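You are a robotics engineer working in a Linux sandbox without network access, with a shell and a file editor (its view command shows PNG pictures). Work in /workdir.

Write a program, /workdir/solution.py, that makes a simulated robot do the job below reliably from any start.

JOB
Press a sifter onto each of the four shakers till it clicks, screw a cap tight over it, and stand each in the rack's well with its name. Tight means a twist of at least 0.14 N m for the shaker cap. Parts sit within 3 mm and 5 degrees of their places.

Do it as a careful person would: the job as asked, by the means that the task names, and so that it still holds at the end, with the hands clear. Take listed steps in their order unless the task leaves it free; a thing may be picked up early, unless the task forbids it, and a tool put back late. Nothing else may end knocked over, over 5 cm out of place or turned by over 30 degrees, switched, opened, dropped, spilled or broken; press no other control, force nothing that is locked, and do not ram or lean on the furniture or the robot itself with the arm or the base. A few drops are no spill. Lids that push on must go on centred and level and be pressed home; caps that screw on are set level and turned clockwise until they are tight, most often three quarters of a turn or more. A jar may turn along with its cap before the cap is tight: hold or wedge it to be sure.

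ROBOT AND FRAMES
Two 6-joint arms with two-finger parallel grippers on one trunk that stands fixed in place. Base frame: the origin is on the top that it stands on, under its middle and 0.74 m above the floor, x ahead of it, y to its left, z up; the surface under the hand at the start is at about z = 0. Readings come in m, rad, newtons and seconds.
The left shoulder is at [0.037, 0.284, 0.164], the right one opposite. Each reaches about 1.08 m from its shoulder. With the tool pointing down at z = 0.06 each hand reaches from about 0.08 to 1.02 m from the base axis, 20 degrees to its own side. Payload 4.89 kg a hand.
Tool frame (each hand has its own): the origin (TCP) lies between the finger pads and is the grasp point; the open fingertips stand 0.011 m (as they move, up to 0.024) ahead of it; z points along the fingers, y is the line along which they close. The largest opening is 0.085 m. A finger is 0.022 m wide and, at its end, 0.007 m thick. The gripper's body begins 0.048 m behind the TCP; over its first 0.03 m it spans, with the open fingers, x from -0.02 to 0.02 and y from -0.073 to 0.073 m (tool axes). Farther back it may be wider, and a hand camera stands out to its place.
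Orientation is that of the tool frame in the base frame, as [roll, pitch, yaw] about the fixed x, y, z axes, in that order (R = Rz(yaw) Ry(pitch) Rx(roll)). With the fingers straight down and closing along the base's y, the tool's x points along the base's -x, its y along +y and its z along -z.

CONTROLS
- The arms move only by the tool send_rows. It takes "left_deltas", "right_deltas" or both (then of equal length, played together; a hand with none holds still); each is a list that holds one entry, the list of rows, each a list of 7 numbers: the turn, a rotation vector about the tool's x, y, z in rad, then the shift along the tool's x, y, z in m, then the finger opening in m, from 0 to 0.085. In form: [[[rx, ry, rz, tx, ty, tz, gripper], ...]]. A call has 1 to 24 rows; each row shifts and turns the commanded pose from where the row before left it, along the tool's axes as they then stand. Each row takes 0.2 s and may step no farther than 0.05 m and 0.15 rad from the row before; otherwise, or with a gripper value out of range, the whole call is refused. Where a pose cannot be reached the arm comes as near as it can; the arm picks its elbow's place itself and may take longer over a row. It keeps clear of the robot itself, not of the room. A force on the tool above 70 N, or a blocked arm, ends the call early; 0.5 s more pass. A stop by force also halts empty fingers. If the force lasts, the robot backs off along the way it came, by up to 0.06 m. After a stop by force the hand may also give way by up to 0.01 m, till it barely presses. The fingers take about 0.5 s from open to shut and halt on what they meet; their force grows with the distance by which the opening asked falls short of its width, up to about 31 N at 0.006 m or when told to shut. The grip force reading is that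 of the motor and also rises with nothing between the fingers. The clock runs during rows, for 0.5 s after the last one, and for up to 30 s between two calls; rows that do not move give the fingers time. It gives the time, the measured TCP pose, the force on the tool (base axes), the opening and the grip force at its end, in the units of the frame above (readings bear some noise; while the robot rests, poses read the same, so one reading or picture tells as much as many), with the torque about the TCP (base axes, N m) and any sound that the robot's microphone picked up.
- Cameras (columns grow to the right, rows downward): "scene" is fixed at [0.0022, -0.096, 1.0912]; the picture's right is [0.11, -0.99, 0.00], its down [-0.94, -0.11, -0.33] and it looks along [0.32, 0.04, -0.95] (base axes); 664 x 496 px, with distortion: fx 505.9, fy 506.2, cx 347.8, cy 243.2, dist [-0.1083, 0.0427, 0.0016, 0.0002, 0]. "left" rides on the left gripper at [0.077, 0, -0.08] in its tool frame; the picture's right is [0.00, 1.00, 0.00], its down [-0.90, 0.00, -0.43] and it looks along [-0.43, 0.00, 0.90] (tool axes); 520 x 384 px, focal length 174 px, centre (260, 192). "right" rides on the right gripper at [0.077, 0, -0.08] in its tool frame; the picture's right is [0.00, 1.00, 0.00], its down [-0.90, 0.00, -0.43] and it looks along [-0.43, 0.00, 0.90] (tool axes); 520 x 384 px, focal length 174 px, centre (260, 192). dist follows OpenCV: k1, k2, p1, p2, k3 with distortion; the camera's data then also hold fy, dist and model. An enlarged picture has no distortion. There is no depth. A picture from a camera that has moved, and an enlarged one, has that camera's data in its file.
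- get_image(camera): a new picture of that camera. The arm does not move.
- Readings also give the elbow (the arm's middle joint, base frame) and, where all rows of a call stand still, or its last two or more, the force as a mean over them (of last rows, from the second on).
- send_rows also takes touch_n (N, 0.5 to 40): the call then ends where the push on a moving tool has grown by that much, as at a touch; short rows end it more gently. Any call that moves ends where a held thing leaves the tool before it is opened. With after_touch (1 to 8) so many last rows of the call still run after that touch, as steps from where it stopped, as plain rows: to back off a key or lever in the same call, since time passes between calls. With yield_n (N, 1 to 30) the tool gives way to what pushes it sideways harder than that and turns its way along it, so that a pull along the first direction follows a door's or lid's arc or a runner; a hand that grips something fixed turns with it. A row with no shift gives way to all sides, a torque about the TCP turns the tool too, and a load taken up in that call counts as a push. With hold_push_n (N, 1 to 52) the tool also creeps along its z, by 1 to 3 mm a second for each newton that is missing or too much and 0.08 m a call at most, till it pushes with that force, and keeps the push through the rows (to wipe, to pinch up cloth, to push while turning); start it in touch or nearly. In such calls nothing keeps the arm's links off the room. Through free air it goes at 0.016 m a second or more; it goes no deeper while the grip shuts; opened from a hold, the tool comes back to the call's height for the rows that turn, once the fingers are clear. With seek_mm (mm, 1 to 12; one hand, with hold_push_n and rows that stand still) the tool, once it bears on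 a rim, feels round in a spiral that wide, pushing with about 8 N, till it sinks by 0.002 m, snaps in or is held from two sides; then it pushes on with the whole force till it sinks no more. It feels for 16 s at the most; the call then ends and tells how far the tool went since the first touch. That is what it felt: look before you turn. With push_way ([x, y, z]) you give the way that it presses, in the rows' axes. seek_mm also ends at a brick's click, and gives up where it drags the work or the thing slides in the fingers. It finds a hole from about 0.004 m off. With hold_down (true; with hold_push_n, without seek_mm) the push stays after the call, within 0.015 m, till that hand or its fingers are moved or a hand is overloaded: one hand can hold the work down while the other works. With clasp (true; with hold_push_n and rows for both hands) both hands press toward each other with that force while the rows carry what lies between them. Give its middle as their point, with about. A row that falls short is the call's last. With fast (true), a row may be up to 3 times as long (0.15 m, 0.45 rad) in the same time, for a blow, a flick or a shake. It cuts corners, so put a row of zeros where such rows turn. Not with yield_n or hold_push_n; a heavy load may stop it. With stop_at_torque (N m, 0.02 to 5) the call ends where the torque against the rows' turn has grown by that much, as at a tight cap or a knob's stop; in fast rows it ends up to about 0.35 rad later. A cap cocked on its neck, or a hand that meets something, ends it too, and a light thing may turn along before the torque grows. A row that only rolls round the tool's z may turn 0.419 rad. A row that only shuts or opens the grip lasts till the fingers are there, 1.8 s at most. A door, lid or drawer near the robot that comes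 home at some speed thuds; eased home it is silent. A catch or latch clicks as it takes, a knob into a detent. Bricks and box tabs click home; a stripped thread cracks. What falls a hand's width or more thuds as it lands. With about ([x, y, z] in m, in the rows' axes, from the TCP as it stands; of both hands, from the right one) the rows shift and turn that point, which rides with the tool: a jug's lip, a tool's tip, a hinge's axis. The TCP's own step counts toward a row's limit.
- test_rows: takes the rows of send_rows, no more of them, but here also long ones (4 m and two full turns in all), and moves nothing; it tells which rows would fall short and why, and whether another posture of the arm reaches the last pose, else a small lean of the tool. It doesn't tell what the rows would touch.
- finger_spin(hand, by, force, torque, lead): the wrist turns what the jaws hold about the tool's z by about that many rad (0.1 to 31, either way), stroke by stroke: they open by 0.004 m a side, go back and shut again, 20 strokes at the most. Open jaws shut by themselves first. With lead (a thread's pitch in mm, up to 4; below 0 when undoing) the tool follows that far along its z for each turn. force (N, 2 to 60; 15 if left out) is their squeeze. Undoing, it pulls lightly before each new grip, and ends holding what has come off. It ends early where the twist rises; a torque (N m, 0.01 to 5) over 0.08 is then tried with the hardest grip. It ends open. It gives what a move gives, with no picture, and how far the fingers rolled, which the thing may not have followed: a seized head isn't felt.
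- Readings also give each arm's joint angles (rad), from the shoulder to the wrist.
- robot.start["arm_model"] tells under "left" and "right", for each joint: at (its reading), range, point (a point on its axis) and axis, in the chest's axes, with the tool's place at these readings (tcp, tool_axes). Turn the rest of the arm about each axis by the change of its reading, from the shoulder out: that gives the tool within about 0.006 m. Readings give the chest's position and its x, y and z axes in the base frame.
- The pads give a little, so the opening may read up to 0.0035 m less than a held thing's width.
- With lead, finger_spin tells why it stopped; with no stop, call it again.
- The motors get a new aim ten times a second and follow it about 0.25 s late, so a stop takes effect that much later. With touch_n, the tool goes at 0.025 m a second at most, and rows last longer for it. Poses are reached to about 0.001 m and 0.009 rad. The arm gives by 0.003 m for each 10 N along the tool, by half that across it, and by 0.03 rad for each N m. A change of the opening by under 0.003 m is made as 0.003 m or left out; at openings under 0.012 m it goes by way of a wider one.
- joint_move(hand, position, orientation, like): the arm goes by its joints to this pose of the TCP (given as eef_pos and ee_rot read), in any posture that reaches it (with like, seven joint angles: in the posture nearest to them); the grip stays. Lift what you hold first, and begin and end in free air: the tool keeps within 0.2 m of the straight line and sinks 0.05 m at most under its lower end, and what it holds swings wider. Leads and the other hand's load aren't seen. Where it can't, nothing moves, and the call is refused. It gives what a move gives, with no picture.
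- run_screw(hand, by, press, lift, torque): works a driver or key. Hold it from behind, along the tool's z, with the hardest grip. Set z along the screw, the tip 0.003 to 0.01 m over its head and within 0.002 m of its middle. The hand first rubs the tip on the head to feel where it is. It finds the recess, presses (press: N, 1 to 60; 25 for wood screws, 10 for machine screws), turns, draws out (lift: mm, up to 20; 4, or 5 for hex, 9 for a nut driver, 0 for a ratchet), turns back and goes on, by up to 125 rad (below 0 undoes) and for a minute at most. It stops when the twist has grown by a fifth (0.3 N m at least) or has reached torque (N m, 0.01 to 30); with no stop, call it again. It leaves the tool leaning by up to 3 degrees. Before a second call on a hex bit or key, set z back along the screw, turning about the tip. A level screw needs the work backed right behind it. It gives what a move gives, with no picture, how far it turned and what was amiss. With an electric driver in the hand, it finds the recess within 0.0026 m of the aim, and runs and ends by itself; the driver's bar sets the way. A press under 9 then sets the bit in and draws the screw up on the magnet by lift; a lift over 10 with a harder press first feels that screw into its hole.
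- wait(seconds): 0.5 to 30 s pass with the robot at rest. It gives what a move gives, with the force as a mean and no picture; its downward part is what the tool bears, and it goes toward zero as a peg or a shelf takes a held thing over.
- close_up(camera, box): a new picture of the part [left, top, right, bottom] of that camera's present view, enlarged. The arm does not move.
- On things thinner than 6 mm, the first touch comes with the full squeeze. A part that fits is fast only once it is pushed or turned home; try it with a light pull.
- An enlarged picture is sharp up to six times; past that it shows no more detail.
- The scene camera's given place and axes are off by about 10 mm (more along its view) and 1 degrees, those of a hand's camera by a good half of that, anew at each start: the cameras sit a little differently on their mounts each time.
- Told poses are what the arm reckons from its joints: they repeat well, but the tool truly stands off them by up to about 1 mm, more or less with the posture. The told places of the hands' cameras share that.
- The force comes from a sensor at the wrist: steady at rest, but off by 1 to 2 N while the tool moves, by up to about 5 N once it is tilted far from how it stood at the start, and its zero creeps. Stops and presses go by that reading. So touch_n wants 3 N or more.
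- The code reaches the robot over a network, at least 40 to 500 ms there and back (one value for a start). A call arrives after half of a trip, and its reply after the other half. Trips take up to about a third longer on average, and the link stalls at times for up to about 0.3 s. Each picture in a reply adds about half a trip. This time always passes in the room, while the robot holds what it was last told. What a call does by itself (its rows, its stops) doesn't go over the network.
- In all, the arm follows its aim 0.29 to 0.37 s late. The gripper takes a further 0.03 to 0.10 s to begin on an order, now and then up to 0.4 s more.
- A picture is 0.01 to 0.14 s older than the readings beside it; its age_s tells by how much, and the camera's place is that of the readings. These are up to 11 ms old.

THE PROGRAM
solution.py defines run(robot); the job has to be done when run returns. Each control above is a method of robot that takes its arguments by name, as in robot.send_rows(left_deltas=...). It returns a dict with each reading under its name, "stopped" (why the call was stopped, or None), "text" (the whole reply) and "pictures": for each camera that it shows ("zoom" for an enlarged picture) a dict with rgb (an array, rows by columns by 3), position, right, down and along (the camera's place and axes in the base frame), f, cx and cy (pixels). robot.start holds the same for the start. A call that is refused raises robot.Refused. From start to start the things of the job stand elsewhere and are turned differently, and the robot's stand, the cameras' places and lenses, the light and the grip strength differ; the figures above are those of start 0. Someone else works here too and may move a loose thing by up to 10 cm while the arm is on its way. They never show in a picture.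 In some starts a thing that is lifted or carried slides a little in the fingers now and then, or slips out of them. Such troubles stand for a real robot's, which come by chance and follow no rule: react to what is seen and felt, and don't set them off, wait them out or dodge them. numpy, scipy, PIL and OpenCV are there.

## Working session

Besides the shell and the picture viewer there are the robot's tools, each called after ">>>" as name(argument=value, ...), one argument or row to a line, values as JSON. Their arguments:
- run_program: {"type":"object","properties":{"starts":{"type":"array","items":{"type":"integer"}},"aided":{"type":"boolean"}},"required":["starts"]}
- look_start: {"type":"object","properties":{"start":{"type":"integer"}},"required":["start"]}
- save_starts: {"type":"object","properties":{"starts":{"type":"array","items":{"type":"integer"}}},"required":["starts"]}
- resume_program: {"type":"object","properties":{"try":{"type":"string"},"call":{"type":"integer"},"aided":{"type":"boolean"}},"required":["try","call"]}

Start 0 reads:
time_s: 0.0
left_eef_pos: [0.64, 0.1874, 0.2788]
left_ee_rot: [3.141, 0.0, 3.141]
left_ft_force: [0.0, 0.0, 0.0]
left_wrist_torque: [0.0, 0.0, 0.0]
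left_finger_gap: 0.0851
left_gripper_force: 0.1
left_joint angles: [0.166, 0.29, 0.0, 1.408, 1.7, 1.571, 0.166]
left_elbow: [0.1789, 0.393, 0.5709]
right_eef_pos: [0.5478, -0.2925, 0.3193]
right_ee_rot: [3.141, 0.002, 3.142]
right_ft_force: [0.0, 0.0, 0.0]
right_wrist_torque: [0.0, 0.0, 0.0]
right_finger_gap: 0.0851
right_gripper_force: 0.0
right_joint angles: [-0.014, -0.012, 0.0, 1.655, 1.642, 1.571, -0.014]
right_elbow: [0.0551, -0.4129, 0.5888]
chest position: [0.0001, 0.0, 0.1641]
chest axes: [[1.0, 0.0004, 0.0], [-0.0004, 1.0, 0.0], [0.0, 0.0, 1.0]]
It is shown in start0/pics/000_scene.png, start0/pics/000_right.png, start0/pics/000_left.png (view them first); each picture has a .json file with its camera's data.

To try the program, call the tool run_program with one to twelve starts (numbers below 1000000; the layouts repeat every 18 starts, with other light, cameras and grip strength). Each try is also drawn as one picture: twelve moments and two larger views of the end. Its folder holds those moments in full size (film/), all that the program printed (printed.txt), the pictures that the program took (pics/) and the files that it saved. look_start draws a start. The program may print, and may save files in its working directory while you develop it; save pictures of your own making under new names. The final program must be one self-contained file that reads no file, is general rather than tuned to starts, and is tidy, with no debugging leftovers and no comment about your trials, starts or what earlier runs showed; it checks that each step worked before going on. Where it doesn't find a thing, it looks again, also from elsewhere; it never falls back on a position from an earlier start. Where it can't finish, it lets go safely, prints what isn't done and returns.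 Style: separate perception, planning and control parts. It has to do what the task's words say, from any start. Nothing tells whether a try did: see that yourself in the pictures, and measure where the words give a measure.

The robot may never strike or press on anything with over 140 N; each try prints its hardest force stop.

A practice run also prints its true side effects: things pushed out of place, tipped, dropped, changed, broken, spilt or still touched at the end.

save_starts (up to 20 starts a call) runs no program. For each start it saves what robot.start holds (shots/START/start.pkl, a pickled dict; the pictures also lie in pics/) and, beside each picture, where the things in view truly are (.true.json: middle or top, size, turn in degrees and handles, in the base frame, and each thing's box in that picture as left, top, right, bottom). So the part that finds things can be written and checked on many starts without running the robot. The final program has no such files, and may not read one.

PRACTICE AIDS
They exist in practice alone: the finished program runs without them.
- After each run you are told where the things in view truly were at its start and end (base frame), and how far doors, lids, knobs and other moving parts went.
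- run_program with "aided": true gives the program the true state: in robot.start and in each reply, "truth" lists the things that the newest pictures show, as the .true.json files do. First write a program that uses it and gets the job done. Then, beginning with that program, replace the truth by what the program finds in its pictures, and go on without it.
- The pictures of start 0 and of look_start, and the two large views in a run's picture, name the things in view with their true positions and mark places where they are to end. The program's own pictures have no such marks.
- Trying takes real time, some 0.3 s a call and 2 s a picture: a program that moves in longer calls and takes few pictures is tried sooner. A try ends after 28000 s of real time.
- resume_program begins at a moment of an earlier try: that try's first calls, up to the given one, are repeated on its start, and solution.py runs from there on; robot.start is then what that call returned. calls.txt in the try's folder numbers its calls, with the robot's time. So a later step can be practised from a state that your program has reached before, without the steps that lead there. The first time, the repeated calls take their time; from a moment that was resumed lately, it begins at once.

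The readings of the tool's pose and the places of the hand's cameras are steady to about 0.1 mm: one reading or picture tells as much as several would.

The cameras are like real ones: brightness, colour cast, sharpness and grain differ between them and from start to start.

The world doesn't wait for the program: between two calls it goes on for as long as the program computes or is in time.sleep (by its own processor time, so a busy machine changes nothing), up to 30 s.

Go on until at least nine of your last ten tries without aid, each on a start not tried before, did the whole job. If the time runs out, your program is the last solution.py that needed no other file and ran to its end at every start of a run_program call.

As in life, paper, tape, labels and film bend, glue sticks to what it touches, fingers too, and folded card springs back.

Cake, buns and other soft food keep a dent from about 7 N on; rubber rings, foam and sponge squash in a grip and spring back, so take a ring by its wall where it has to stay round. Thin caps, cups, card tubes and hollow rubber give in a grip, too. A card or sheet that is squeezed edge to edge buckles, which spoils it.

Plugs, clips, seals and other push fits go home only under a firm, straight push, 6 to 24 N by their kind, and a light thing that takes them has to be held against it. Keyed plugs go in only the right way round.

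```bash
cd /workdir && ls -laR . | head -50 && cat start0/pics/*.json; nproc; free -g; python3 -c "import cv2, scipy, numpy, PIL; print(cv2.__version__, scipy.__version__, numpy.__version__, PIL.__version__)"
```

```text
.:
total 16
drwxr-xr-x  4 agent agent 4096 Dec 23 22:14 .
drwxr-xr-x 22 root  root  4096 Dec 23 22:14 ..
drwxr-xr-x  2 agent agent 4096 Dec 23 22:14 pics
drwxr-xr-x  3 agent agent 4096 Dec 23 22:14 start0

./pics:
total 8
drwxr-xr-x 2 agent agent 4096 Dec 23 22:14 .
drwxr-xr-x 4 agent agent 4096 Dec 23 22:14 ..

./start0:
total 12
drwxr-xr-x 3 agent agent 4096 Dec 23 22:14 .
drwxr-xr-x 4 agent agent 4096 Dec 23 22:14 ..
drwxr-xr-x 2 agent agent 4096 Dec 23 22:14 pics

./start0/pics:
total 932
drwxr-xr-x 2 agent agent   4096 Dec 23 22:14 .
drwxr-xr-x 3 agent agent   4096 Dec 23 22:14 ..
-rw-r--r-- 1 agent agent    195 Jan  1  1970 000_left.json
-rw-r--r-- 1 agent agent 249928 Jan  1  1970 000_left.png
-rw-r--r-- 1 agent agent    197 Jan  1  1970 000_right.json
-rw-r--r-- 1 agent agent 258513 Jan  1  1970 000_right.png
-rw-r--r-- 1 agent agent    275 Jan  1  1970 000_scene.json
-rw-r--r-- 1 agent agent 413778 Jan  1  1970 000_scene.png
{"position": [0.5632, 0.1874, 0.359], "right": [-0.0008, 1.0, -0.0009], "down": [0.9025, 0.0011, 0.4309], "along": [0.4309, -0.0005, -0.9025], "f": 173.7, "cx": 260.0, "cy": 192.0, "age_s": 0.09}{"position": [0.4707, -0.2918, 0.3992], "right": [-0.0002, 1.0, -0.0012], "down": [0.9019, 0.0007, 0.4318], "along": [0.4318, -0.001, -0.9019], "f": 173.7, "cx": 260.0, "cy": 192.0, "age_s": 0.077}{"position": [0.0022, -0.096, 1.0912], "right": [0.1121, -0.9937, 0.0], "down": [-0.9392, -0.106, -0.3266], "along": [0.3245, 0.0366, -0.9452], "f": 505.9, "cx": 347.8, "cy": 243.2, "fy": 506.2, "dist": [-0.1083, 0.0427, 0.0016, 0.0002, 0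], "model": "radial", "age_s": 0.098}2
               total        used        free      shared  buff/cache   available
Mem:               3           0           3           0           0           3
Swap:              0           0           0
4.12.0 1.16.1 2.3.5 12.3.0
```

View /workdir/start0/pics/000_scene.png

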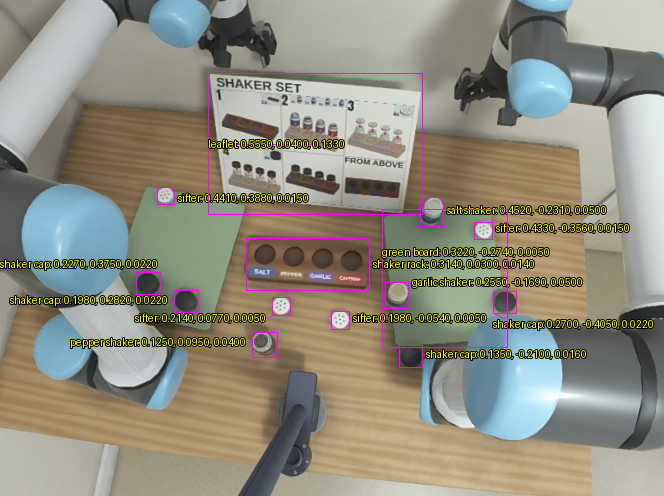

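View /workdir/start0/pics/000_left.png

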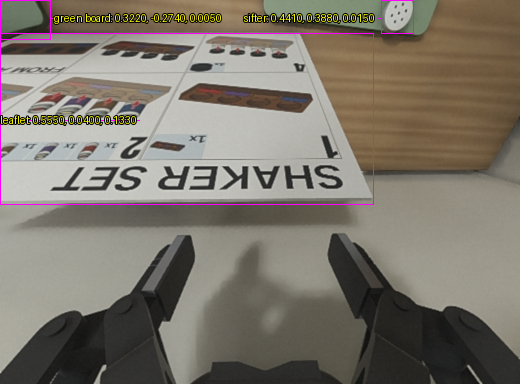

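View /workdir/start0/pics/000_right.png

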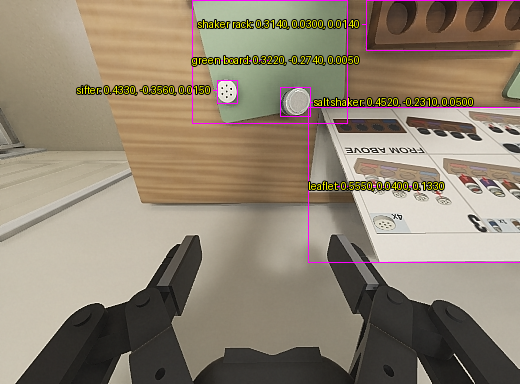

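>>> save_starts(
  starts=[0,1,2,3,4,5,6,7,8,9,10,11,12,13,14,15,16,17],
)

```text
shots/0: start.pkl, pics/000_scene.true.json, pics/000_right.true.json, pics/000_left.true.json
shots/1: start.pkl, pics/000_scene.true.json, pics/000_right.true.json, pics/000_left.true.json
shots/2: start.pkl, pics/000_scene.true.json, pics/000_right.true.json, pics/000_left.true.json
shots/3: start.pkl, pics/000_scene.true.json, pics/000_right.true.json, pics/000_left.true.json
shots/4: start.pkl, pics/000_scene.true.json, pics/000_right.true.json, pics/000_left.true.json
shots/5: start.pkl, pics/000_scene.true.json, pics/000_right.true.json, pics/000_left.true.json
shots/6: start.pkl, pics/000_scene.true.json, pics/000_right.true.json, pics/000_left.true.json
shots/7: start.pkl, pics/000_scene.true.json, pics/000_right.true.json, pics/000_left.true.json
shots/8: start.pkl, pics/000_scene.true.json, pics/000_right.true.json, pics/000_left.true.json
shots/9: start.pkl, pics/000_scene.true.json, pics/000_right.true.json, pics/000_left.true.json
shots/10: start.pkl, pics/000_scene.true.json, pics/000_right.true.json, pics/000_left.true.json
shots/11: start.pkl, pics/000_scene.true.json, pics/000_right.true.json, pics/000_left.true.json
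shots/12: start.pkl, pics/000_scene.true.json, pics/000_right.true.json, pics/000_left.true.json
shots/13: start.pkl, pics/000_scene.true.json, pics/000_right.true.json, pics/000_left.true.json
shots/14: start.pkl, pics/000_scene.true.json, pics/000_right.true.json, pics/000_left.true.json
shots/15: start.pkl, pics/000_scene.true.json, pics/000_right.true.json, pics/000_left.true.json
shots/16: start.pkl, pics/000_scene.true.json, pics/000_right.true.json, pics/000_left.true.json
shots/17: start.pkl, pics/000_scene.true.json, pics/000_right.true.json, pics/000_left.true.json
```

```bash
cd /workdir && ls shots/0 shots/0/pics && cat shots/0/pics/000_scene.true.json && python3 -c "
import pickle
s=pickle.load(open('shots/0/start.pkl','rb'))
for k,v in s.items():
    if k=='pictures':
        for c,p in v.items(): print(c,{a:(b if a!='rgb' else b.shape) for a,b in p.items()})
    else: print(k,':',v)
"
```

```text
shots/0:
pics
start.pkl

shots/0/pics:
000_left.json
000_left.png
000_left.true.json
000_right.json
000_right.png
000_right.true.json
000_scene.json
000_scene.png
000_scene.true.json
{"time_s": 0.0, "things": [{"name": "shaker rack", "centre": [0.314, 0.03, 0.014], "size": [0.264, 0.092, 0.028], "yaw": -88.0, "tilt": 0, "foot_top_z": [0.0, 0.028], "box": [246, 238, 369, 290]}, {"name": "salt shaker", "centre": [0.452, -0.231, 0.05], "size": [0.044, 0.044, 0.08], "yaw": 118.0, "tilt": 0, "foot_top_z": [0.01, 0.09], "box": [420, 197, 443, 226]}, {"name": "pepper shaker", "centre": [0.125, 0.095, 0.04], "size": [0.044, 0.044, 0.08], "yaw": -64.0, "tilt": 0, "foot_top_z": [0.0, 0.08], "box": [252, 332, 277, 357]}, {"name": "garlic shaker", "centre": [0.255, -0.169, 0.05], "size": [0.044, 0.044, 0.08], "yaw": 84.0, "tilt": 0, "foot_top_z": [0.01, 0.09], "box": [385,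 282, 408, 308]}, {"name": "sifter", "centre": [0.433, -0.356, 0.015], "size": [0.038, 0.038, 0.01], "yaw": 116.0, "tilt": 0, "foot_top_z": [0.01, 0.02], "box": [474, 222, 492, 239]}, {"name": "shaker cap", "centre": [0.27, -0.405, 0.022], "size": [0.045, 0.045, 0.023], "yaw": 106.0, "tilt": 0, "foot_top_z": [0.01, 0.033], "box": [493, 291, 516, 313]}, {"name": "sifter", "centre": [0.198, -0.054, 0.005], "size": [0.038, 0.038, 0.01], "yaw": 135.0, "tilt": 0, "foot_top_z": [0.0, 0.01], "box": [331, 311, 349, 329]}, {"name": "shaker cap", "centre": [0.198, 0.282, 0.022], "size": [0.045, 0.045, 0.023], "yaw": 30.0, "tilt": 0, "foot_top_z": [0.01, 0.033], "box": [174, 290, 198, 312]}, {"name": "sifter", "centre": [0.214, 0.077, 0.005], "size": [0.038, 0.038, 0.01], "yaw": -118.0, "tilt": 0, "foot_top_z": [0.0, 0.01], "box": [272, 297, 290, 315]}, {"name": "shaker cap", "centre": [0.135, -0.21, 0.016], "size": [0.045, 0.045, 0.023], "yaw": -64.0, "tilt": 14, "foot_top_z": [-0.001, 0.034], "box": [399, 345, 422, 367]}, {"name": "sifter", "centre": [0.441, 0.388, 0.015], "size": [0.038, 0.038, 0.01], "yaw": 45.0, "tilt": 0, "foot_top_z": [0.01, 0.02], "box": [157, 187, 174, 204]}, {"name": "shaker cap", "centre": [0.227, 0.375, 0.022], "size": [0.045, 0.045, 0.023], "yaw": -51.0, "tilt": 0, "foot_top_z": [0.01, 0.033], "box": [136, 272, 160, 294]}, {"name": "leaflet", "centre": [0.555, 0.04, 0.133], "size": [0.42, 0.193, 0.265], "yaw": -90.0, "tilt": 0, "foot_top_z": [0.0, 0.265], "box": [208, 73, 422, 214]}, {"name": "green board", "centre": [0.322, -0.274, 0.005], "size": [0.25, 0.3, 0.01], "yaw": -80.0, "tilt": 0, "foot_top_z": [0.0, 0.01], "box": [382, 209, 507, 347]}]}stopped : None
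text : time_s: 0.0
left_eef_pos: [0.64, 0.1874, 0.2788]
left_ee_rot: [3.141, 0.0, 3.141]
left_ft_force: [0.0, 0.0, 0.0]
left_wrist_torque: [0.0, 0.0, 0.0]
left_finger_gap: 0.0851
left_gripper_force: 0.1
left_joint angles: [0.166, 0.29, 0.0, 1.408, 1.7, 1.571, 0.166]
left_elbow: [0.1789, 0.393, 0.5709]
right_eef_pos: [0.5478, -0.2925, 0.3193]
right_ee_rot: [3.141, 0.002, 3.142]
right_ft_force: [0.0, 0.0, 0.0]
right_wrist_torque: [0.0, 0.0, 0.0]
right_finger_gap: 0.0851
right_gripper_force: 0.0
right_joint angles: [-0.014, -0.012, 0.0, 1.655, 1.642, 1.571, -0.014]
right_elbow: [0.0551, -0.4129, 0.5888]
chest position: [0.0001, 0.0, 0.1641]
chest axes: [[1.0, 0.0004, 0.0], [-0.0004, 1.0, 0.0], [0.0, 0.0, 1.0]]
time_s : 0.0
left_eef_pos : [0.64, 0.1874, 0.2788]
left_ee_rot : [3.141, 0.0, 3.141]
left_ft_force : [0.0, 0.0, 0.0]
left_wrist_torque : [0.0, 0.0, 0.0]
left_finger_gap : 0.0851
left_gripper_force : 0.1
left_joint angles : [0.166, 0.29, 0.0, 1.408, 1.7, 1.571, 0.166]
left_elbow : [0.1789, 0.393, 0.5709]
right_eef_pos : [0.5478, -0.2925, 0.3193]
right_ee_rot : [3.141, 0.002, 3.142]
right_ft_force : [0.0, 0.0, 0.0]
right_wrist_torque : [0.0, 0.0, 0.0]
right_finger_gap : 0.0851
right_gripper_force : 0.0
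right_joint angles : [-0.014, -0.012, 0.0, 1.655, 1.642, 1.571, -0.014]
right_elbow : [0.0551, -0.4129, 0.5888]
chest position : [0.0001, 0.0, 0.1641]
chest axes : [[1.0, 0.0004, 0.0], [-0.0004, 1.0, 0.0], [0.0, 0.0, 1.0]]
scene {'position': array([ 0.0022, -0.096 ,  1.0912]), 'right': array([ 0.1121, -0.9937,  0.    ]), 'down': array([-0.9392, -0.106 , -0.3266]), 'along': array([ 0.3245,  0.0366, -0.9452]), 'f': 505.9, 'cx': 347.8, 'cy': 243.2, 'fy': 506.2, 'dist': array([-0.1083,  0.0427,  0.0016,  0.0002,  0.    ]), 'model': 'radial', 'age_s': 0.098, 'rgb': (496, 664, 3)}
right {'position': array([ 0.4707, -0.2918,  0.3992]), 'right': array([-2.0e-04,  1.0e+00, -1.2e-03]), 'down': array([9.019e-01, 7.000e-04, 4.318e-01]), 'along': array([ 0.4318, -0.001 , -0.9019]), 'f': 173.7, 'cx': 260.0, 'cy': 192.0, 'age_s': 0.077, 'rgb': (384, 520, 3)}
left {'position': array([0.5632, 0.1874, 0.359 ]), 'right': array([-8.e-04,  1.e+00, -9.e-04]), 'down': array([0.9025, 0.0011, 0.4309]), 'along': array([ 4.309e-01, -5.000e-04, -9.025e-01]), 'f': 173.7, 'cx': 260.0, 'cy': 192.0, 'age_s': 0.09, 'rgb': (384, 520, 3)}
arm_model : {'left': {'at': [0.16546, 0.2906, 0.0, 1.409, 1.6996, 1.5708, 0.16598], 'range': [[-2.96706, 2.96706], [-1.65806, 1.95477], [0.0, 0.0], [0.03491, 2.86234], [-1.15192, 4.76475], [-2.96706, 2.96706], [-3.05433, 3.05433]], 'point': [[0.06, 0.42, 0.0], [0.0373, 0.2839, 0.0], [0.0373, 0.2839, 0.0], [0.1789, 0.393, 0.4072], [0.5624, 0.329, 0.3569], [0.5414, 0.2037, 0.3569], [0.6401, 0.1872, 0.2569]], 'axis': [[0.0, 0.0, -1.0], [0.1648, 0.9863, 0.0], [0.0, 0.0, 0.0], [0.1648, 0.9863, 0.0], [-0.1648, -0.9863, 0.0], [0.9863, -0.1648, 0.0001], [-0.0001, 0.0, 1.0]], 'slides': [False, False, False, False, False, False, False], 'tcp': [0.6401, 0.1872, 0.1149], 'tool_axes':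 [[-1.0, -0.0004, -0.0001], [-0.0004, 1.0, 0.0], [0.0001, 0.0, -1.0]]}, 'right': {'at': [-0.01379, -0.01274, 0.0, 1.65422, 1.64253, 1.57132, -0.01344], 'range': [[-2.96706, 2.96706], [-1.65806, 1.95477], [0.0, 0.0], [0.03491, 2.86234], [-1.15192, 4.76475], [-2.96706, 2.96706], [-3.05433, 3.05433]], 'point': [[0.06, -0.42, 0.0], [0.0619, -0.282, 0.0], [0.0619, -0.282, 0.0], [0.0547, -0.4129, 0.425], [0.4456, -0.4183, 0.3973], [0.4474, -0.2913, 0.3973], [0.5475, -0.2927, 0.2974]], 'axis': [[0.0, 0.0, 1.0], [0.0137, 0.9999, 0.0], [0.0, 0.0, 0.0], [0.0137, 0.9999, 0.0], [-0.0137, -0.9999, 0.0], [-0.9999, 0.0137, -0.0011], [0.0011, -0.0005, -1.0]], 'slides': [False, False, False, False, False, False, False], 'tcp': [0.5476, -0.2928, 0.1554], 'tool_axes': [[-1.0, 0.0002, -0.0011], [0.0002, 1.0, -0.0005], [0.0011, -0.0005, -1.0]]}}
```

```bash
cd /workdir && mkdir -p view && python3 -c "
from PIL import Image, ImageDraw
for g in range(3):
    im=Image.new('RGB',(664*3,496*2))
    for i in range(6):
        s=g*6+i
        a=Image.open(f'shots/{s}/pics/000_scene.png').convert('RGB')
        ImageDraw.Draw(a).text((5,5),str(s),fill=(255,0,0))
        im.paste(a,(664*(i%3),496*(i//3)))
    im.save(f'view/m{g}.png')
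"
```

```text
(no output)
```

View /workdir/view/m0.png

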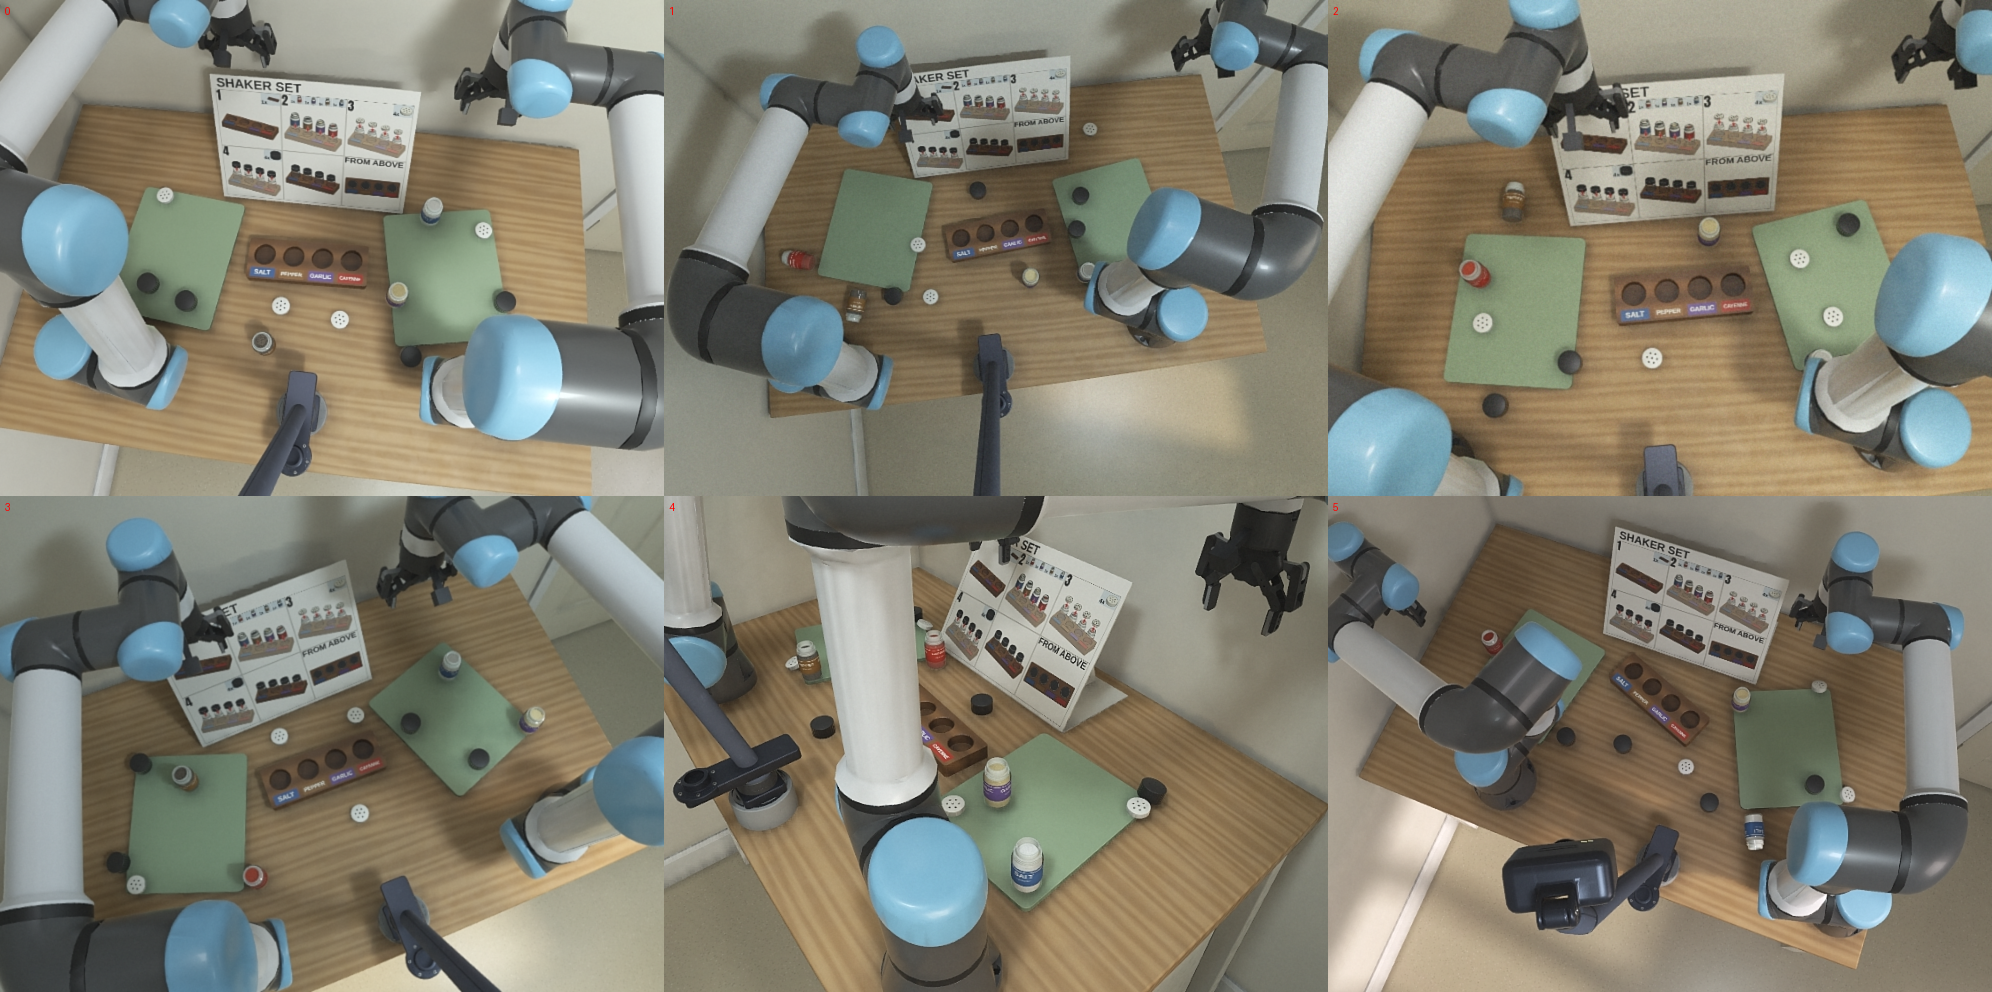

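View /workdir/view/m1.png

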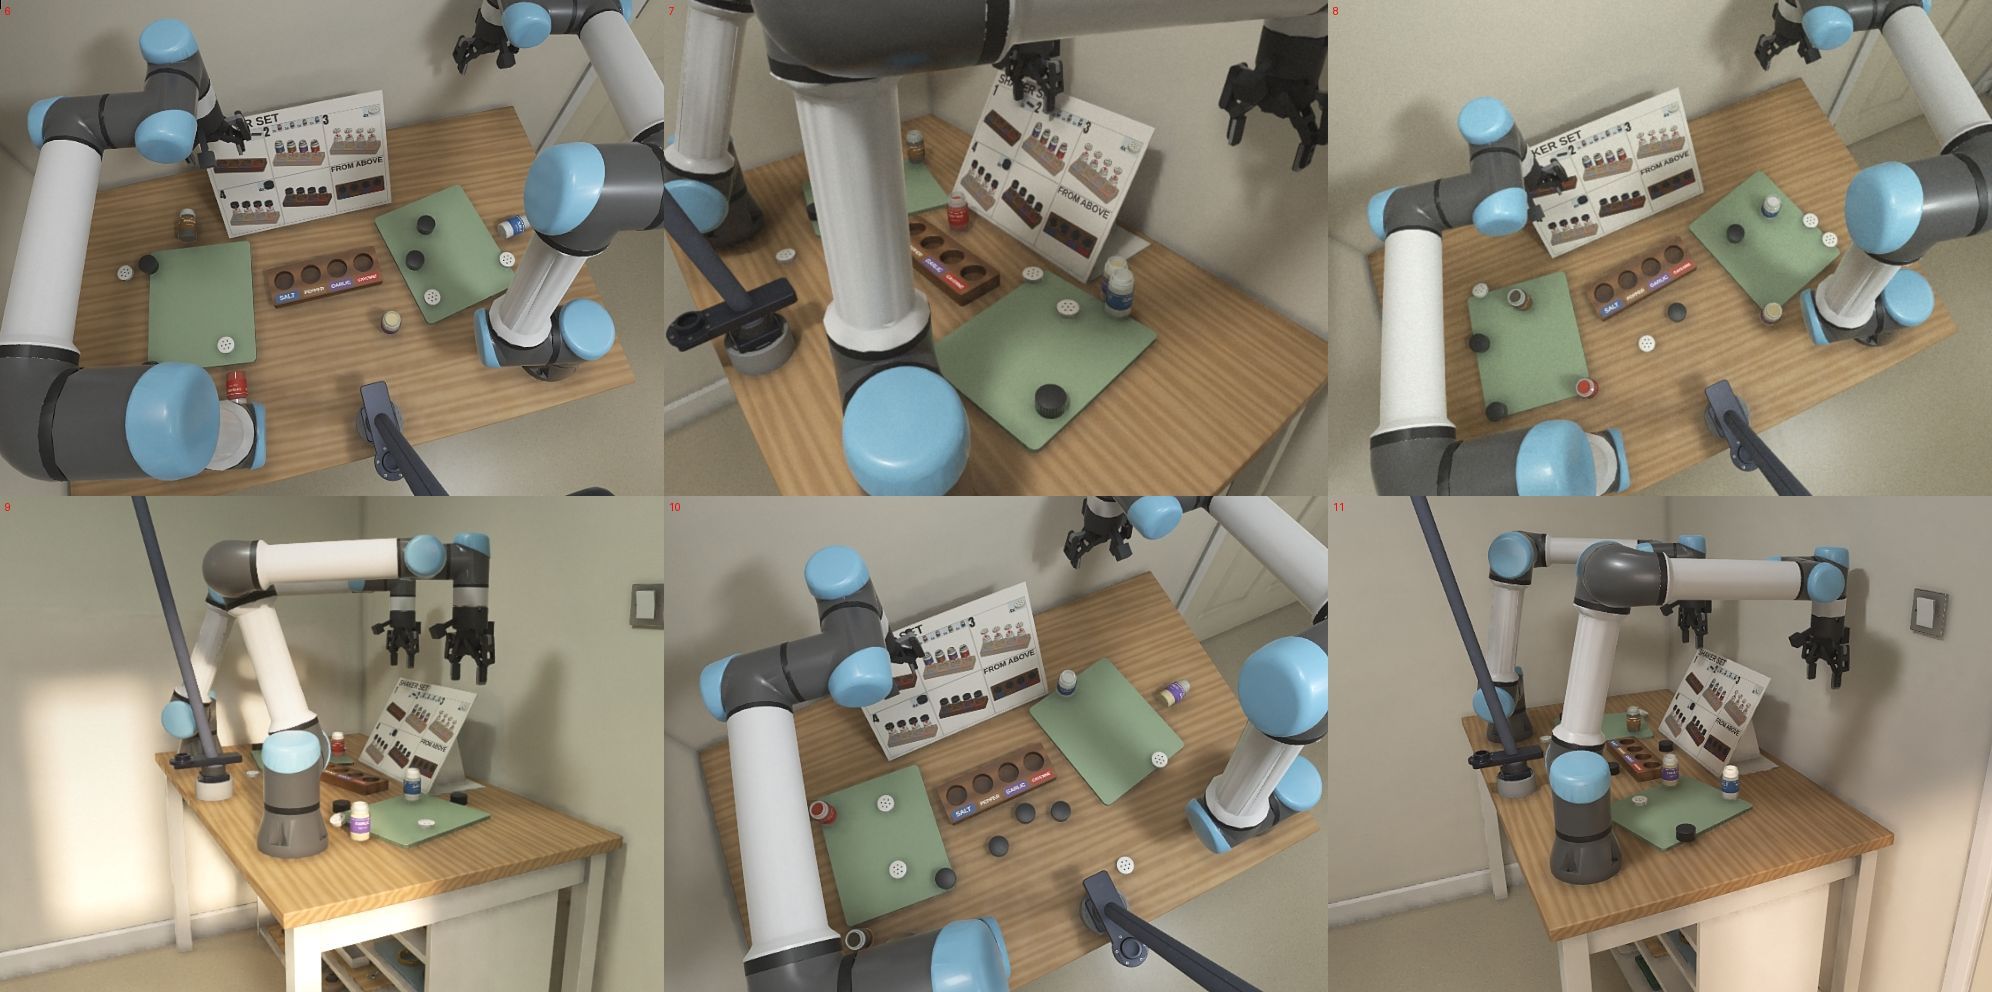

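View /workdir/view/m2.png

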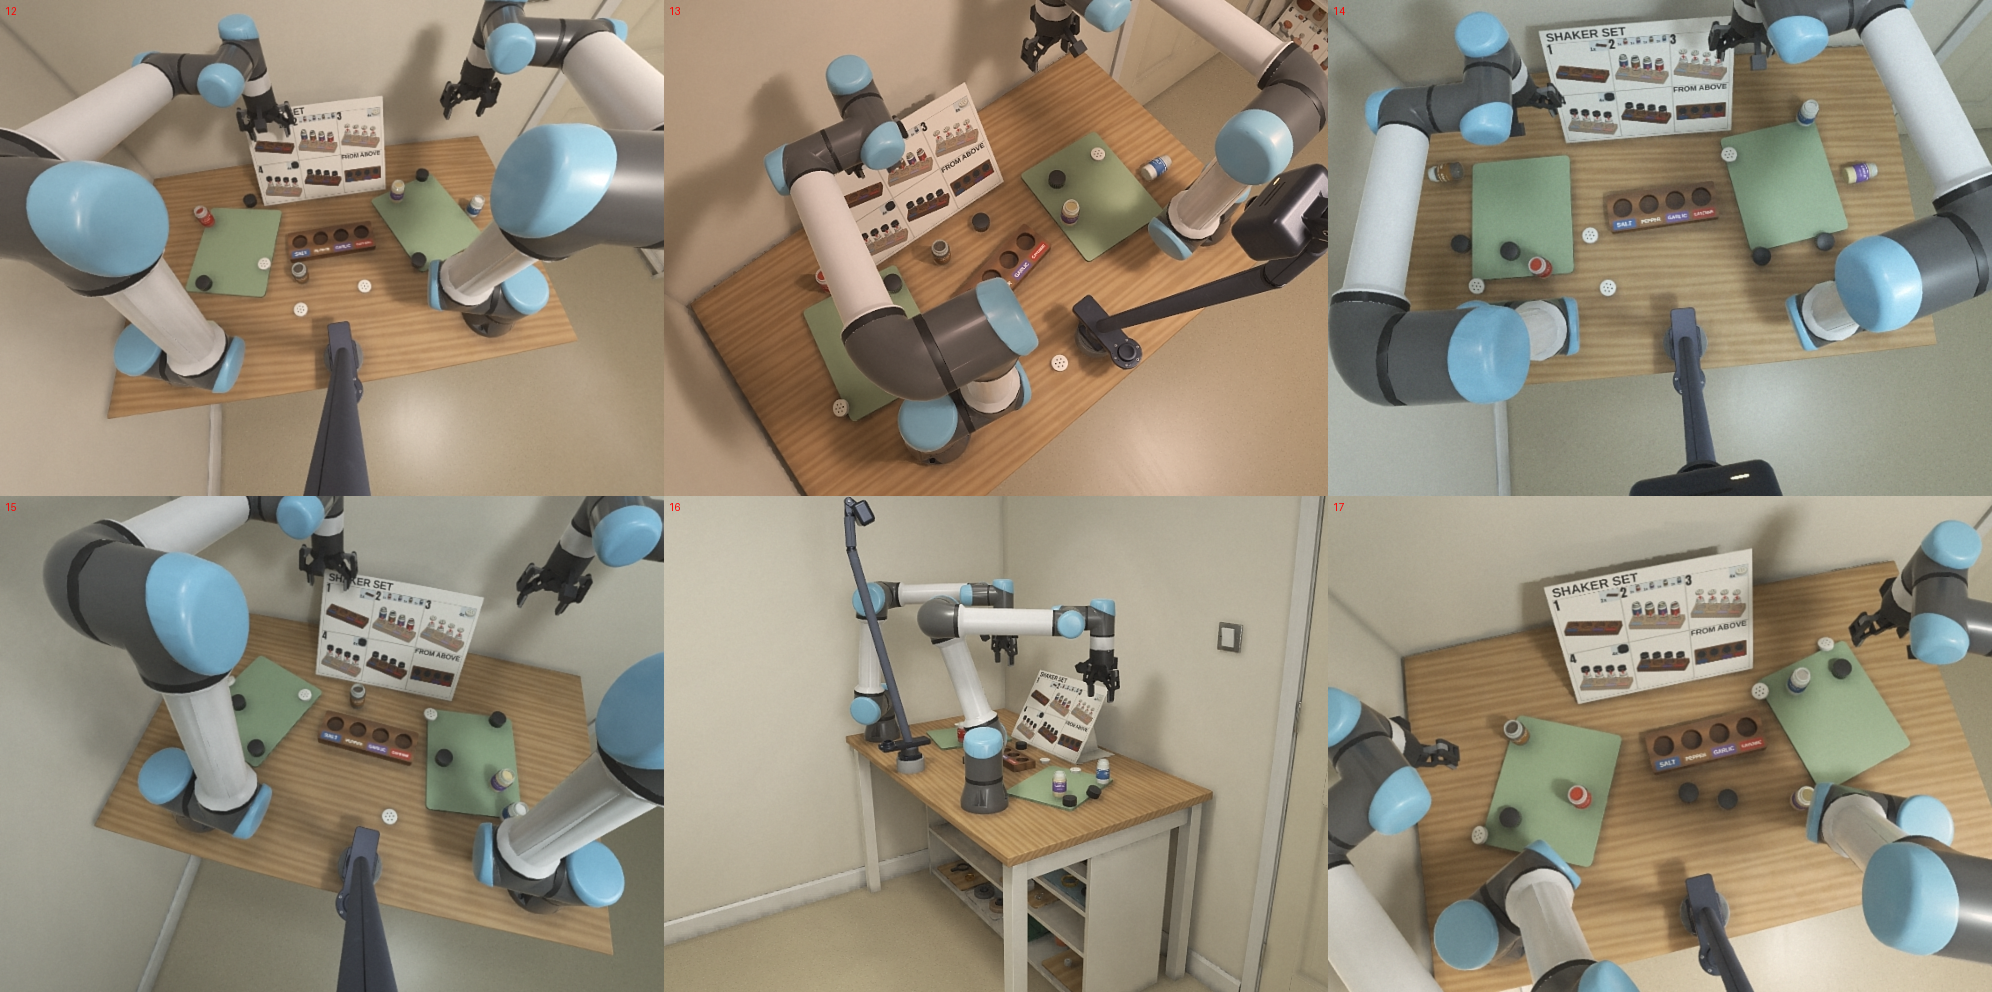

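```bash
cd /workdir && python3 -c "
import json,pickle
for s in range(18):
    th={}
    for c in ['scene','left','right']:
        for t in json.load(open(f'shots/{s}/pics/000_{c}.true.json'))['things']:
            th[(t['name'],tuple(t['centre']))]=t
    st=pickle.load(open(f'shots/{s}/start.pkl','rb'))
    print('---',s,'L',st['left_eef_pos'],'R',st['right_eef_pos'],'cam',st['pictures']['scene']['position'], st['chest position'])
    print('   '+' | '.join(f\"{k[0].replace('shaker','').strip()} {t['centre'][0]:.3f},{t['centre'][1]:.3f},{t['centre'][2]:.3f}\"+(f\" t{t['tilt']}\" if t['tilt'] else '')+(f\" y{t['yaw']:.0f}\" if k[0] in('shaker rack','leaflet','green board') or t['tilt']>40 else '') for k,t in sorted(th.items())))
"
```

```text
--- 0 L [0.64, 0.1874, 0.2788] R [0.5478, -0.2925, 0.3193] cam [ 0.0022 -0.096   1.0912] [0.0001, 0.0, 0.1641]
   garlic 0.255,-0.169,0.050 | green board 0.322,-0.274,0.005 y-80 | leaflet 0.555,0.040,0.133 y-90 | pepper 0.125,0.095,0.040 | salt 0.452,-0.231,0.050 | cap 0.135,-0.210,0.016 t14 | cap 0.198,0.282,0.022 | cap 0.227,0.375,0.022 | cap 0.270,-0.405,0.022 | rack 0.314,0.030,0.014 y-88 | sifter 0.198,-0.054,0.005 | sifter 0.214,0.077,0.005 | sifter 0.433,-0.356,0.015 | sifter 0.441,0.388,0.015
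--- 1 L [0.5505, 0.1064, 0.253] R [0.5876, -0.5382, 0.3032] cam [ 0.0357 -0.067   1.2107] [0.0002, -0.0001, 0.1641]
   cayenne 0.326,0.475,0.022 t90 y-19 | garlic 0.201,-0.117,0.040 | green board 0.329,-0.356,0.005 y-82 | green board 0.388,0.270,0.005 y-108 | leaflet 0.611,-0.056,0.133 y-90 | pepper 0.189,0.330,0.022 t90 y-107 | salt 0.195,-0.258,0.050 | cap 0.202,0.232,0.017 t16 | cap 0.313,-0.254,0.022 | cap 0.401,-0.279,0.022 | cap 0.454,-0.012,0.012 | rack 0.324,-0.051,0.014 y-86 | sifter 0.189,0.141,0.005 | sifter 0.327,0.159,0.015 | sifter 0.594,-0.340,0.005
--- 2 L [0.5561, 0.073, 0.3144] R [0.6239, -0.5062, 0.2888] cam [ 0.0824 -0.0475  1.0833] [0.0, 0.0002, 0.164]
   cayenne 0.415,0.334,0.050 | garlic 0.461,-0.125,0.040 | green board 0.349,-0.360,0.005 y-81 | green board 0.351,0.265,0.005 y-98 | leaflet 0.608,-0.058,0.133 y-91 | pepper 0.570,0.267,0.022 t90 y85 | salt 0.190,-0.296,0.050 | cap 0.167,0.304,0.012 | cap 0.234,0.159,0.022 | cap 0.458,-0.408,0.022 | rack 0.345,-0.065,0.014 y-90 | sifter 0.231,0.006,0.005 | sifter 0.277,-0.346,0.015 | sifter 0.324,0.328,0.015 | sifter 0.398,-0.300,0.015
--- 3 L [0.5262, 0.1949, 0.3381] R [0.5188, -0.2135, 0.3125] cam [0.0181 0.1157 1.1339] [-0.0, 0.0002, 0.164]
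   cayenne 0.181,0.249,0.040 | garlic 0.280,-0.427,0.050 | green board 0.348,0.353,0.005 y-109 | green board 0.369,-0.278,0.005 y-70 | leaflet 0.607,0.071,0.133 y-87 | pepper 0.427,0.324,0.050 | salt 0.468,-0.314,0.050 | cap 0.247,-0.286,0.022 | cap 0.313,0.515,0.017 t16 | cap 0.379,-0.179,0.022 | cap 0.506,0.415,0.022 | rack 0.350,0.040,0.014 y-90 | sifter 0.233,0.001,0.005 | sifter 0.256,0.490,0.015 | sifter 0.447,-0.074,0.005 | sifter 0.462,0.105,0.005
--- 4 L [0.5521, 0.1004, 0.265] R [0.5857, -0.4109, 0.3271] cam [-0.1056 -0.7327  0.6761] [0.0, -0.0001, 0.1639]
   cayenne 0.462,0.182,0.040 | garlic 0.299,-0.235,0.050 | green board 0.339,-0.286,0.005 y-86 | green board 0.382,0.367,0.005 y-108 | leaflet 0.605,0.040,0.133 y-90 | pepper 0.223,0.302,0.050 | salt 0.229,-0.386,0.050 | cap 0.163,0.125,0.012 | cap 0.441,-0.011,0.012 | cap 0.506,-0.387,0.018 t17 | cap 0.534,0.386,0.022 | rack 0.322,0.001,0.014 y-93 | sifter 0.214,0.381,0.011 t18 | sifter 0.234,-0.202,0.015 | sifter 0.460,-0.396,0.015 | sifter 0.533,0.334,0.014 t29
--- 5 L [0.2877, 0.7202, 0.2488] R [0.5349, -0.1684, 0.3107] cam [-0.145  -0.1144  1.4664] [0.0, -0.0, 0.164]
   cayenne 0.367,0.592,0.050 | garlic 0.439,-0.050,0.050 | green board 0.340,0.471,0.005 y-101 | green board 0.377,-0.193,0.005 y-67 | leaflet 0.605,0.140,0.133 y-90 | pepper 0.160,0.611,0.022 t90 y-104 | salt 0.148,-0.183,0.022 t90 y112 | cap 0.178,-0.062,0.012 | cap 0.211,0.323,0.012 | cap 0.242,0.185,0.012 | cap 0.304,-0.283,0.022 | rack 0.382,0.144,0.014 y-112 | sifter 0.222,0.544,0.015 | sifter 0.243,0.021,0.005 | sifter 0.312,-0.366,0.012 t22 | sifter 0.556,-0.223,0.014 t30
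--- 6 L [0.5249, 0.1975, 0.3442] R [0.6697, -0.4071, 0.2734] cam [-0.0444  0.072   1.1227] [-0.0001, -0.0, 0.164]
   cayenne 0.138,0.286,0.022 t90 y85 | garlic 0.200,-0.079,0.040 | green board 0.350,-0.262,0.005 y-79 | green board 0.355,0.342,0.005 y-97 | leaflet 0.605,0.040,0.133 y-90 | pepper 0.561,0.346,0.022 t90 y-97 | salt 0.366,-0.449,0.022 t90 y-170 | cap 0.222,0.473,0.018 t20 | cap 0.337,-0.179,0.022 | cap 0.420,-0.232,0.022 | cap 0.479,0.452,0.022 | rack 0.350,0.040,0.014 y-90 | sifter 0.240,-0.193,0.015 | sifter 0.243,0.295,0.015 | sifter 0.286,-0.400,0.015 | sifter 0.478,0.517,0.005
--- 7 L [0.6193, 0.0611, 0.2483] R [0.5887, -0.4385, 0.3438] cam [-0.0639 -0.7509  0.6579] [0.0002, -0.0, 0.164]
   cayenne 0.449,0.098,0.040 | garlic 0.538,-0.259,0.040 | green board 0.358,-0.273,0.005 y-83 | green board 0.369,0.338,0.005 y-103 | leaflet 0.609,0.008,0.133 y-88 | pepper 0.525,0.404,0.050 | salt 0.510,-0.295,0.050 | cap 0.229,0.324,0.022 | cap 0.290,-0.373,0.022 | rack 0.352,0.022,0.014 y-86 | sifter 0.121,0.229,0.005 | sifter 0.444,-0.243,0.015 | sifter 0.456,-0.135,0.015
--- 8 L [0.5303, 0.1816, 0.301] R [0.6332, -0.4299, 0.2826] cam [0.0503 0.0831 1.1869] [0.0002, 0.0, 0.1642]
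   cayenne 0.183,0.258,0.050 | garlic 0.163,-0.190,0.050 | green board 0.339,-0.270,0.005 y-75 | green board 0.342,0.358,0.005 y-98 | leaflet 0.614,0.021,0.133 y-89 | pepper 0.434,0.331,0.050 | salt 0.398,-0.313,0.050 | cap 0.220,0.473,0.022 | cap 0.262,0.004,0.012 | cap 0.379,-0.208,0.022 | cap 0.385,0.461,0.022 | rack 0.374,0.048,0.014 y-84 | sifter 0.225,0.099,0.005 | sifter 0.269,-0.416,0.015 | sifter 0.333,-0.396,0.015 | sifter 0.511,0.423,0.012 t23
--- 9 L [0.5602, -0.0182, 0.331] R [0.4395, -0.4957, 0.3431] cam [-0.3734 -1.5841  0.4973] [0.0001, 0.0, 0.164]
   cayenne 0.463,0.214,0.050 | garlic 0.203,-0.451,0.040 | green board 0.372,-0.387,0.005 y-75 | leaflet 0.604,-0.046,0.133 y-91 | pepper 0.232,-0.113,0.040 | salt 0.435,-0.288,0.050 | cap 0.249,-0.263,0.012 | cap 0.266,0.439,0.017 t15 | cap 0.427,0.323,0.022 | cap 0.545,-0.338,0.012 | rack 0.370,-0.037,0.014 y-76 | sifter 0.153,0.147,0.005 | sifter 0.199,-0.350,0.013 t25 | sifter 0.360,-0.470,0.015 | sifter 0.525,0.320,0.012 t24
--- 10 L [0.5177, 0.216, 0.3541] R [0.6534, -0.282, 0.2724] cam [0.0645 0.1932 1.1278] [0.0001, -0.0001, 0.164]
   cayenne 0.439,0.471,0.050 | garlic 0.375,-0.397,0.022 t90 y-169 | green board 0.333,0.376,0.005 y-94 | green board 0.369,-0.205,0.005 y-78 | leaflet 0.605,0.090,0.133 y-90 | pepper 0.159,0.488,0.040 | salt 0.496,-0.159,0.050 | cap 0.201,0.278,0.022 | cap 0.218,0.146,0.012 | cap 0.231,-0.013,0.012 | cap 0.260,0.061,0.012 | rack 0.350,0.090,0.014 y-90 | sifter 0.064,-0.089,0.005 | sifter 0.242,-0.277,0.015 | sifter 0.262,0.367,0.015 | sifter 0.412,0.340,0.015
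--- 11 L [0.5537, 0.0897, 0.3212] R [0.6598, -0.3853, 0.3188] cam [-0.2398 -1.5151  0.716 ] [-0.0001, -0.0, 0.1638]
   garlic 0.370,-0.158,0.050 | leaflet 0.605,0.040,0.133 y-90 | pepper 0.426,0.254,0.050 | salt 0.474,-0.290,0.050 | cap 0.263,0.001,0.012 | cap 0.289,-0.422,0.022 | cap 0.467,0.090,0.012 | rack 0.350,0.040,0.014 y-90 | sifter 0.155,0.321,0.005 | sifter 0.258,-0.222,0.015 | sifter 0.519,0.404,0.013 t25
--- 12 L [0.5845, 0.1154, 0.2489] R [0.5311, -0.4155, 0.2922] cam [-0.0894 -0.0109  0.8319] [0.0001, -0.0001, 0.1641]
   cayenne 0.482,0.383,0.050 | garlic 0.474,-0.246,0.050 | green board 0.373,0.293,0.005 y-103 | green board 0.384,-0.328,0.005 y-70 | leaflet 0.620,-0.012,0.133 y-90 | pepper 0.243,0.089,0.040 | salt 0.385,-0.486,0.040 | cap 0.236,-0.258,0.022 | cap 0.264,0.382,0.022 | cap 0.549,0.246,0.012 | cap 0.551,-0.357,0.022 | rack 0.345,-0.011,0.014 y-89 | sifter 0.147,0.102,0.005 | sifter 0.187,-0.088,0.005 | sifter 0.300,0.199,0.015
--- 13 L [0.5274, 0.1914, 0.3193] R [0.502, -0.2512, 0.342] cam [-0.1429  0.3873  1.4169] [-0.0001, 0.0002, 0.164]
   cayenne 0.502,0.422,0.040 | garlic 0.271,-0.148,0.050 | green board 0.292,-0.245,0.005 y-94 | green board 0.320,0.414,0.005 y-99 | leaflet 0.564,0.118,0.133 y-92 | pepper 0.389,0.164,0.040 | salt 0.238,-0.427,0.022 t90 y177 | cap 0.374,-0.195,0.022 | cap 0.403,0.032,0.012 | cap 0.403,0.301,0.022 | rack 0.259,0.074,0.014 y-79 | sifter 0.006,0.108,0.005 | sifter 0.235,0.564,0.012 t23 | sifter 0.366,-0.333,0.015
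--- 14 L [0.4896, 0.2751, 0.2552] R [0.5369, -0.1665, 0.3319] cam [0.0123 0.0127 1.2095] [0.0, -0.0001, 0.1638]
   cayenne 0.202,0.320,0.050 | garlic 0.369,-0.470,0.022 t90 y8 | green board 0.340,0.373,0.005 y-91 | green board 0.364,-0.280,0.005 y-82 | leaflet 0.615,0.042,0.133 y-91 | pepper 0.470,0.560,0.022 t90 y3 | salt 0.526,-0.356,0.050 | cap 0.185,-0.199,0.018 t17 | cap 0.206,-0.356,0.017 t16 | cap 0.252,0.399,0.022 | cap 0.284,0.525,0.012 | rack 0.327,0.024,0.014 y-87 | sifter 0.145,0.171,0.005 | sifter 0.177,0.487,0.011 t18 | sifter 0.276,0.206,0.005 | sifter 0.446,-0.152,0.015
--- 15 L [0.6348, 0.2272, 0.2535] R [0.6286, -0.2945, 0.3051] cam [-0.0916  0.0145  0.8306] [-0.0002, -0.0001, 0.164]
   garlic 0.278,-0.311,0.050 | green board 0.337,-0.245,0.005 y-84 | green board 0.367,0.378,0.005 y-112 | leaflet 0.617,0.036,0.133 y-90 | pepper 0.445,0.100,0.040 | salt 0.199,-0.344,0.050 | cap 0.232,0.332,0.022 | cap 0.320,-0.164,0.022 | cap 0.358,0.435,0.022 | cap 0.477,-0.308,0.022 | rack 0.337,0.047,0.014 y-93 | sifter 0.136,-0.049,0.005 | sifter 0.429,0.494,0.013 t26 | sifter 0.431,0.254,0.015 | sifter 0.451,-0.114,0.015
--- 16 L [0.3877, -0.024, 0.353] R [0.427, -0.5239, 0.3161] cam [-0.822  -1.956   0.7757] [-0.0001, -0.0, 0.1641]
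   cayenne 0.296,0.146,0.050 | garlic 0.278,-0.515,0.050 | green board 0.337,-0.442,0.005 y-67 | green board 0.358,0.216,0.005 y-101 | leaflet 0.607,-0.089,0.133 y-89 | pepper 0.430,0.118,0.050 | salt 0.464,-0.508,0.050 | cap 0.206,-0.060,0.012 | cap 0.266,-0.584,0.022 | cap 0.374,-0.569,0.020 t25 | cap 0.460,-0.028,0.012 | rack 0.341,-0.109,0.014 y-93 | sifter 0.151,0.268,0.005 | sifter 0.401,0.378,0.005 | sifter 0.442,-0.210,0.005 | sifter 0.456,-0.374,0.015
--- 17 L [0.3462, 0.4251, 0.2844] R [0.4211, -0.4322, 0.2688] cam [0.0527 0.0553 1.1674] [-0.0, 0.0001, 0.1638]
   cayenne 0.288,0.204,0.050 | garlic 0.182,-0.264,0.040 | green board 0.329,0.266,0.005 y-114 | green board 0.361,-0.400,0.005 y-76 | pepper 0.460,0.316,0.050 | salt 0.441,-0.328,0.050 | cap 0.219,-0.106,0.012 | cap 0.252,-0.026,0.012 | cap 0.281,0.363,0.022 | cap 0.458,-0.447,0.022 | rack 0.356,-0.091,0.014 y-89 | sifter 0.130,0.305,0.005 | sifter 0.261,0.438,0.013 t25 | sifter 0.448,-0.244,0.013 t28 | sifter 0.532,-0.434,0.012 t23
```

>>> look_start(
  start=1,
)

```text
time_s: 0.0
left_eef_pos: [0.5505, 0.1064, 0.253]
left_ee_rot: [-3.141, 0.0, 3.142]
left_ft_force: [0.0, 0.0, 0.0]
left_wrist_torque: [0.0, 0.0, 0.0]
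left_finger_gap: 0.0853
left_gripper_force: 0.0
left_joint angles: [0.337, 0.199, 0.0, 1.592, 1.791, 1.571, 0.337]
left_elbow: [0.1371, 0.3861, 0.581]
right_eef_pos: [0.5876, -0.5382, 0.3032]
right_ee_rot: [-3.142, 0.002, -3.14]
right_ft_force: [0.0, 0.0, 0.0]
right_wrist_torque: [0.0, 0.0, 0.0]
right_finger_gap: 0.0853
right_gripper_force: 0.0
right_joint angles: [-0.471, 0.08, 0.0, 1.6, 1.681, 1.571, -0.471]
right_elbow: [0.093, -0.4289, 0.5879]
chest position: [0.0002, -0.0001, 0.1641]
chest axes: [[1.0, 0.0004, 0.0], [-0.0004, 1.0, 0.0], [0.0, 0.0, 1.0]]
pictures: runs/002_start1/pics/000_scene.png, runs/002_start1/pics/000_right.png, runs/002_start1/pics/000_left.png
```

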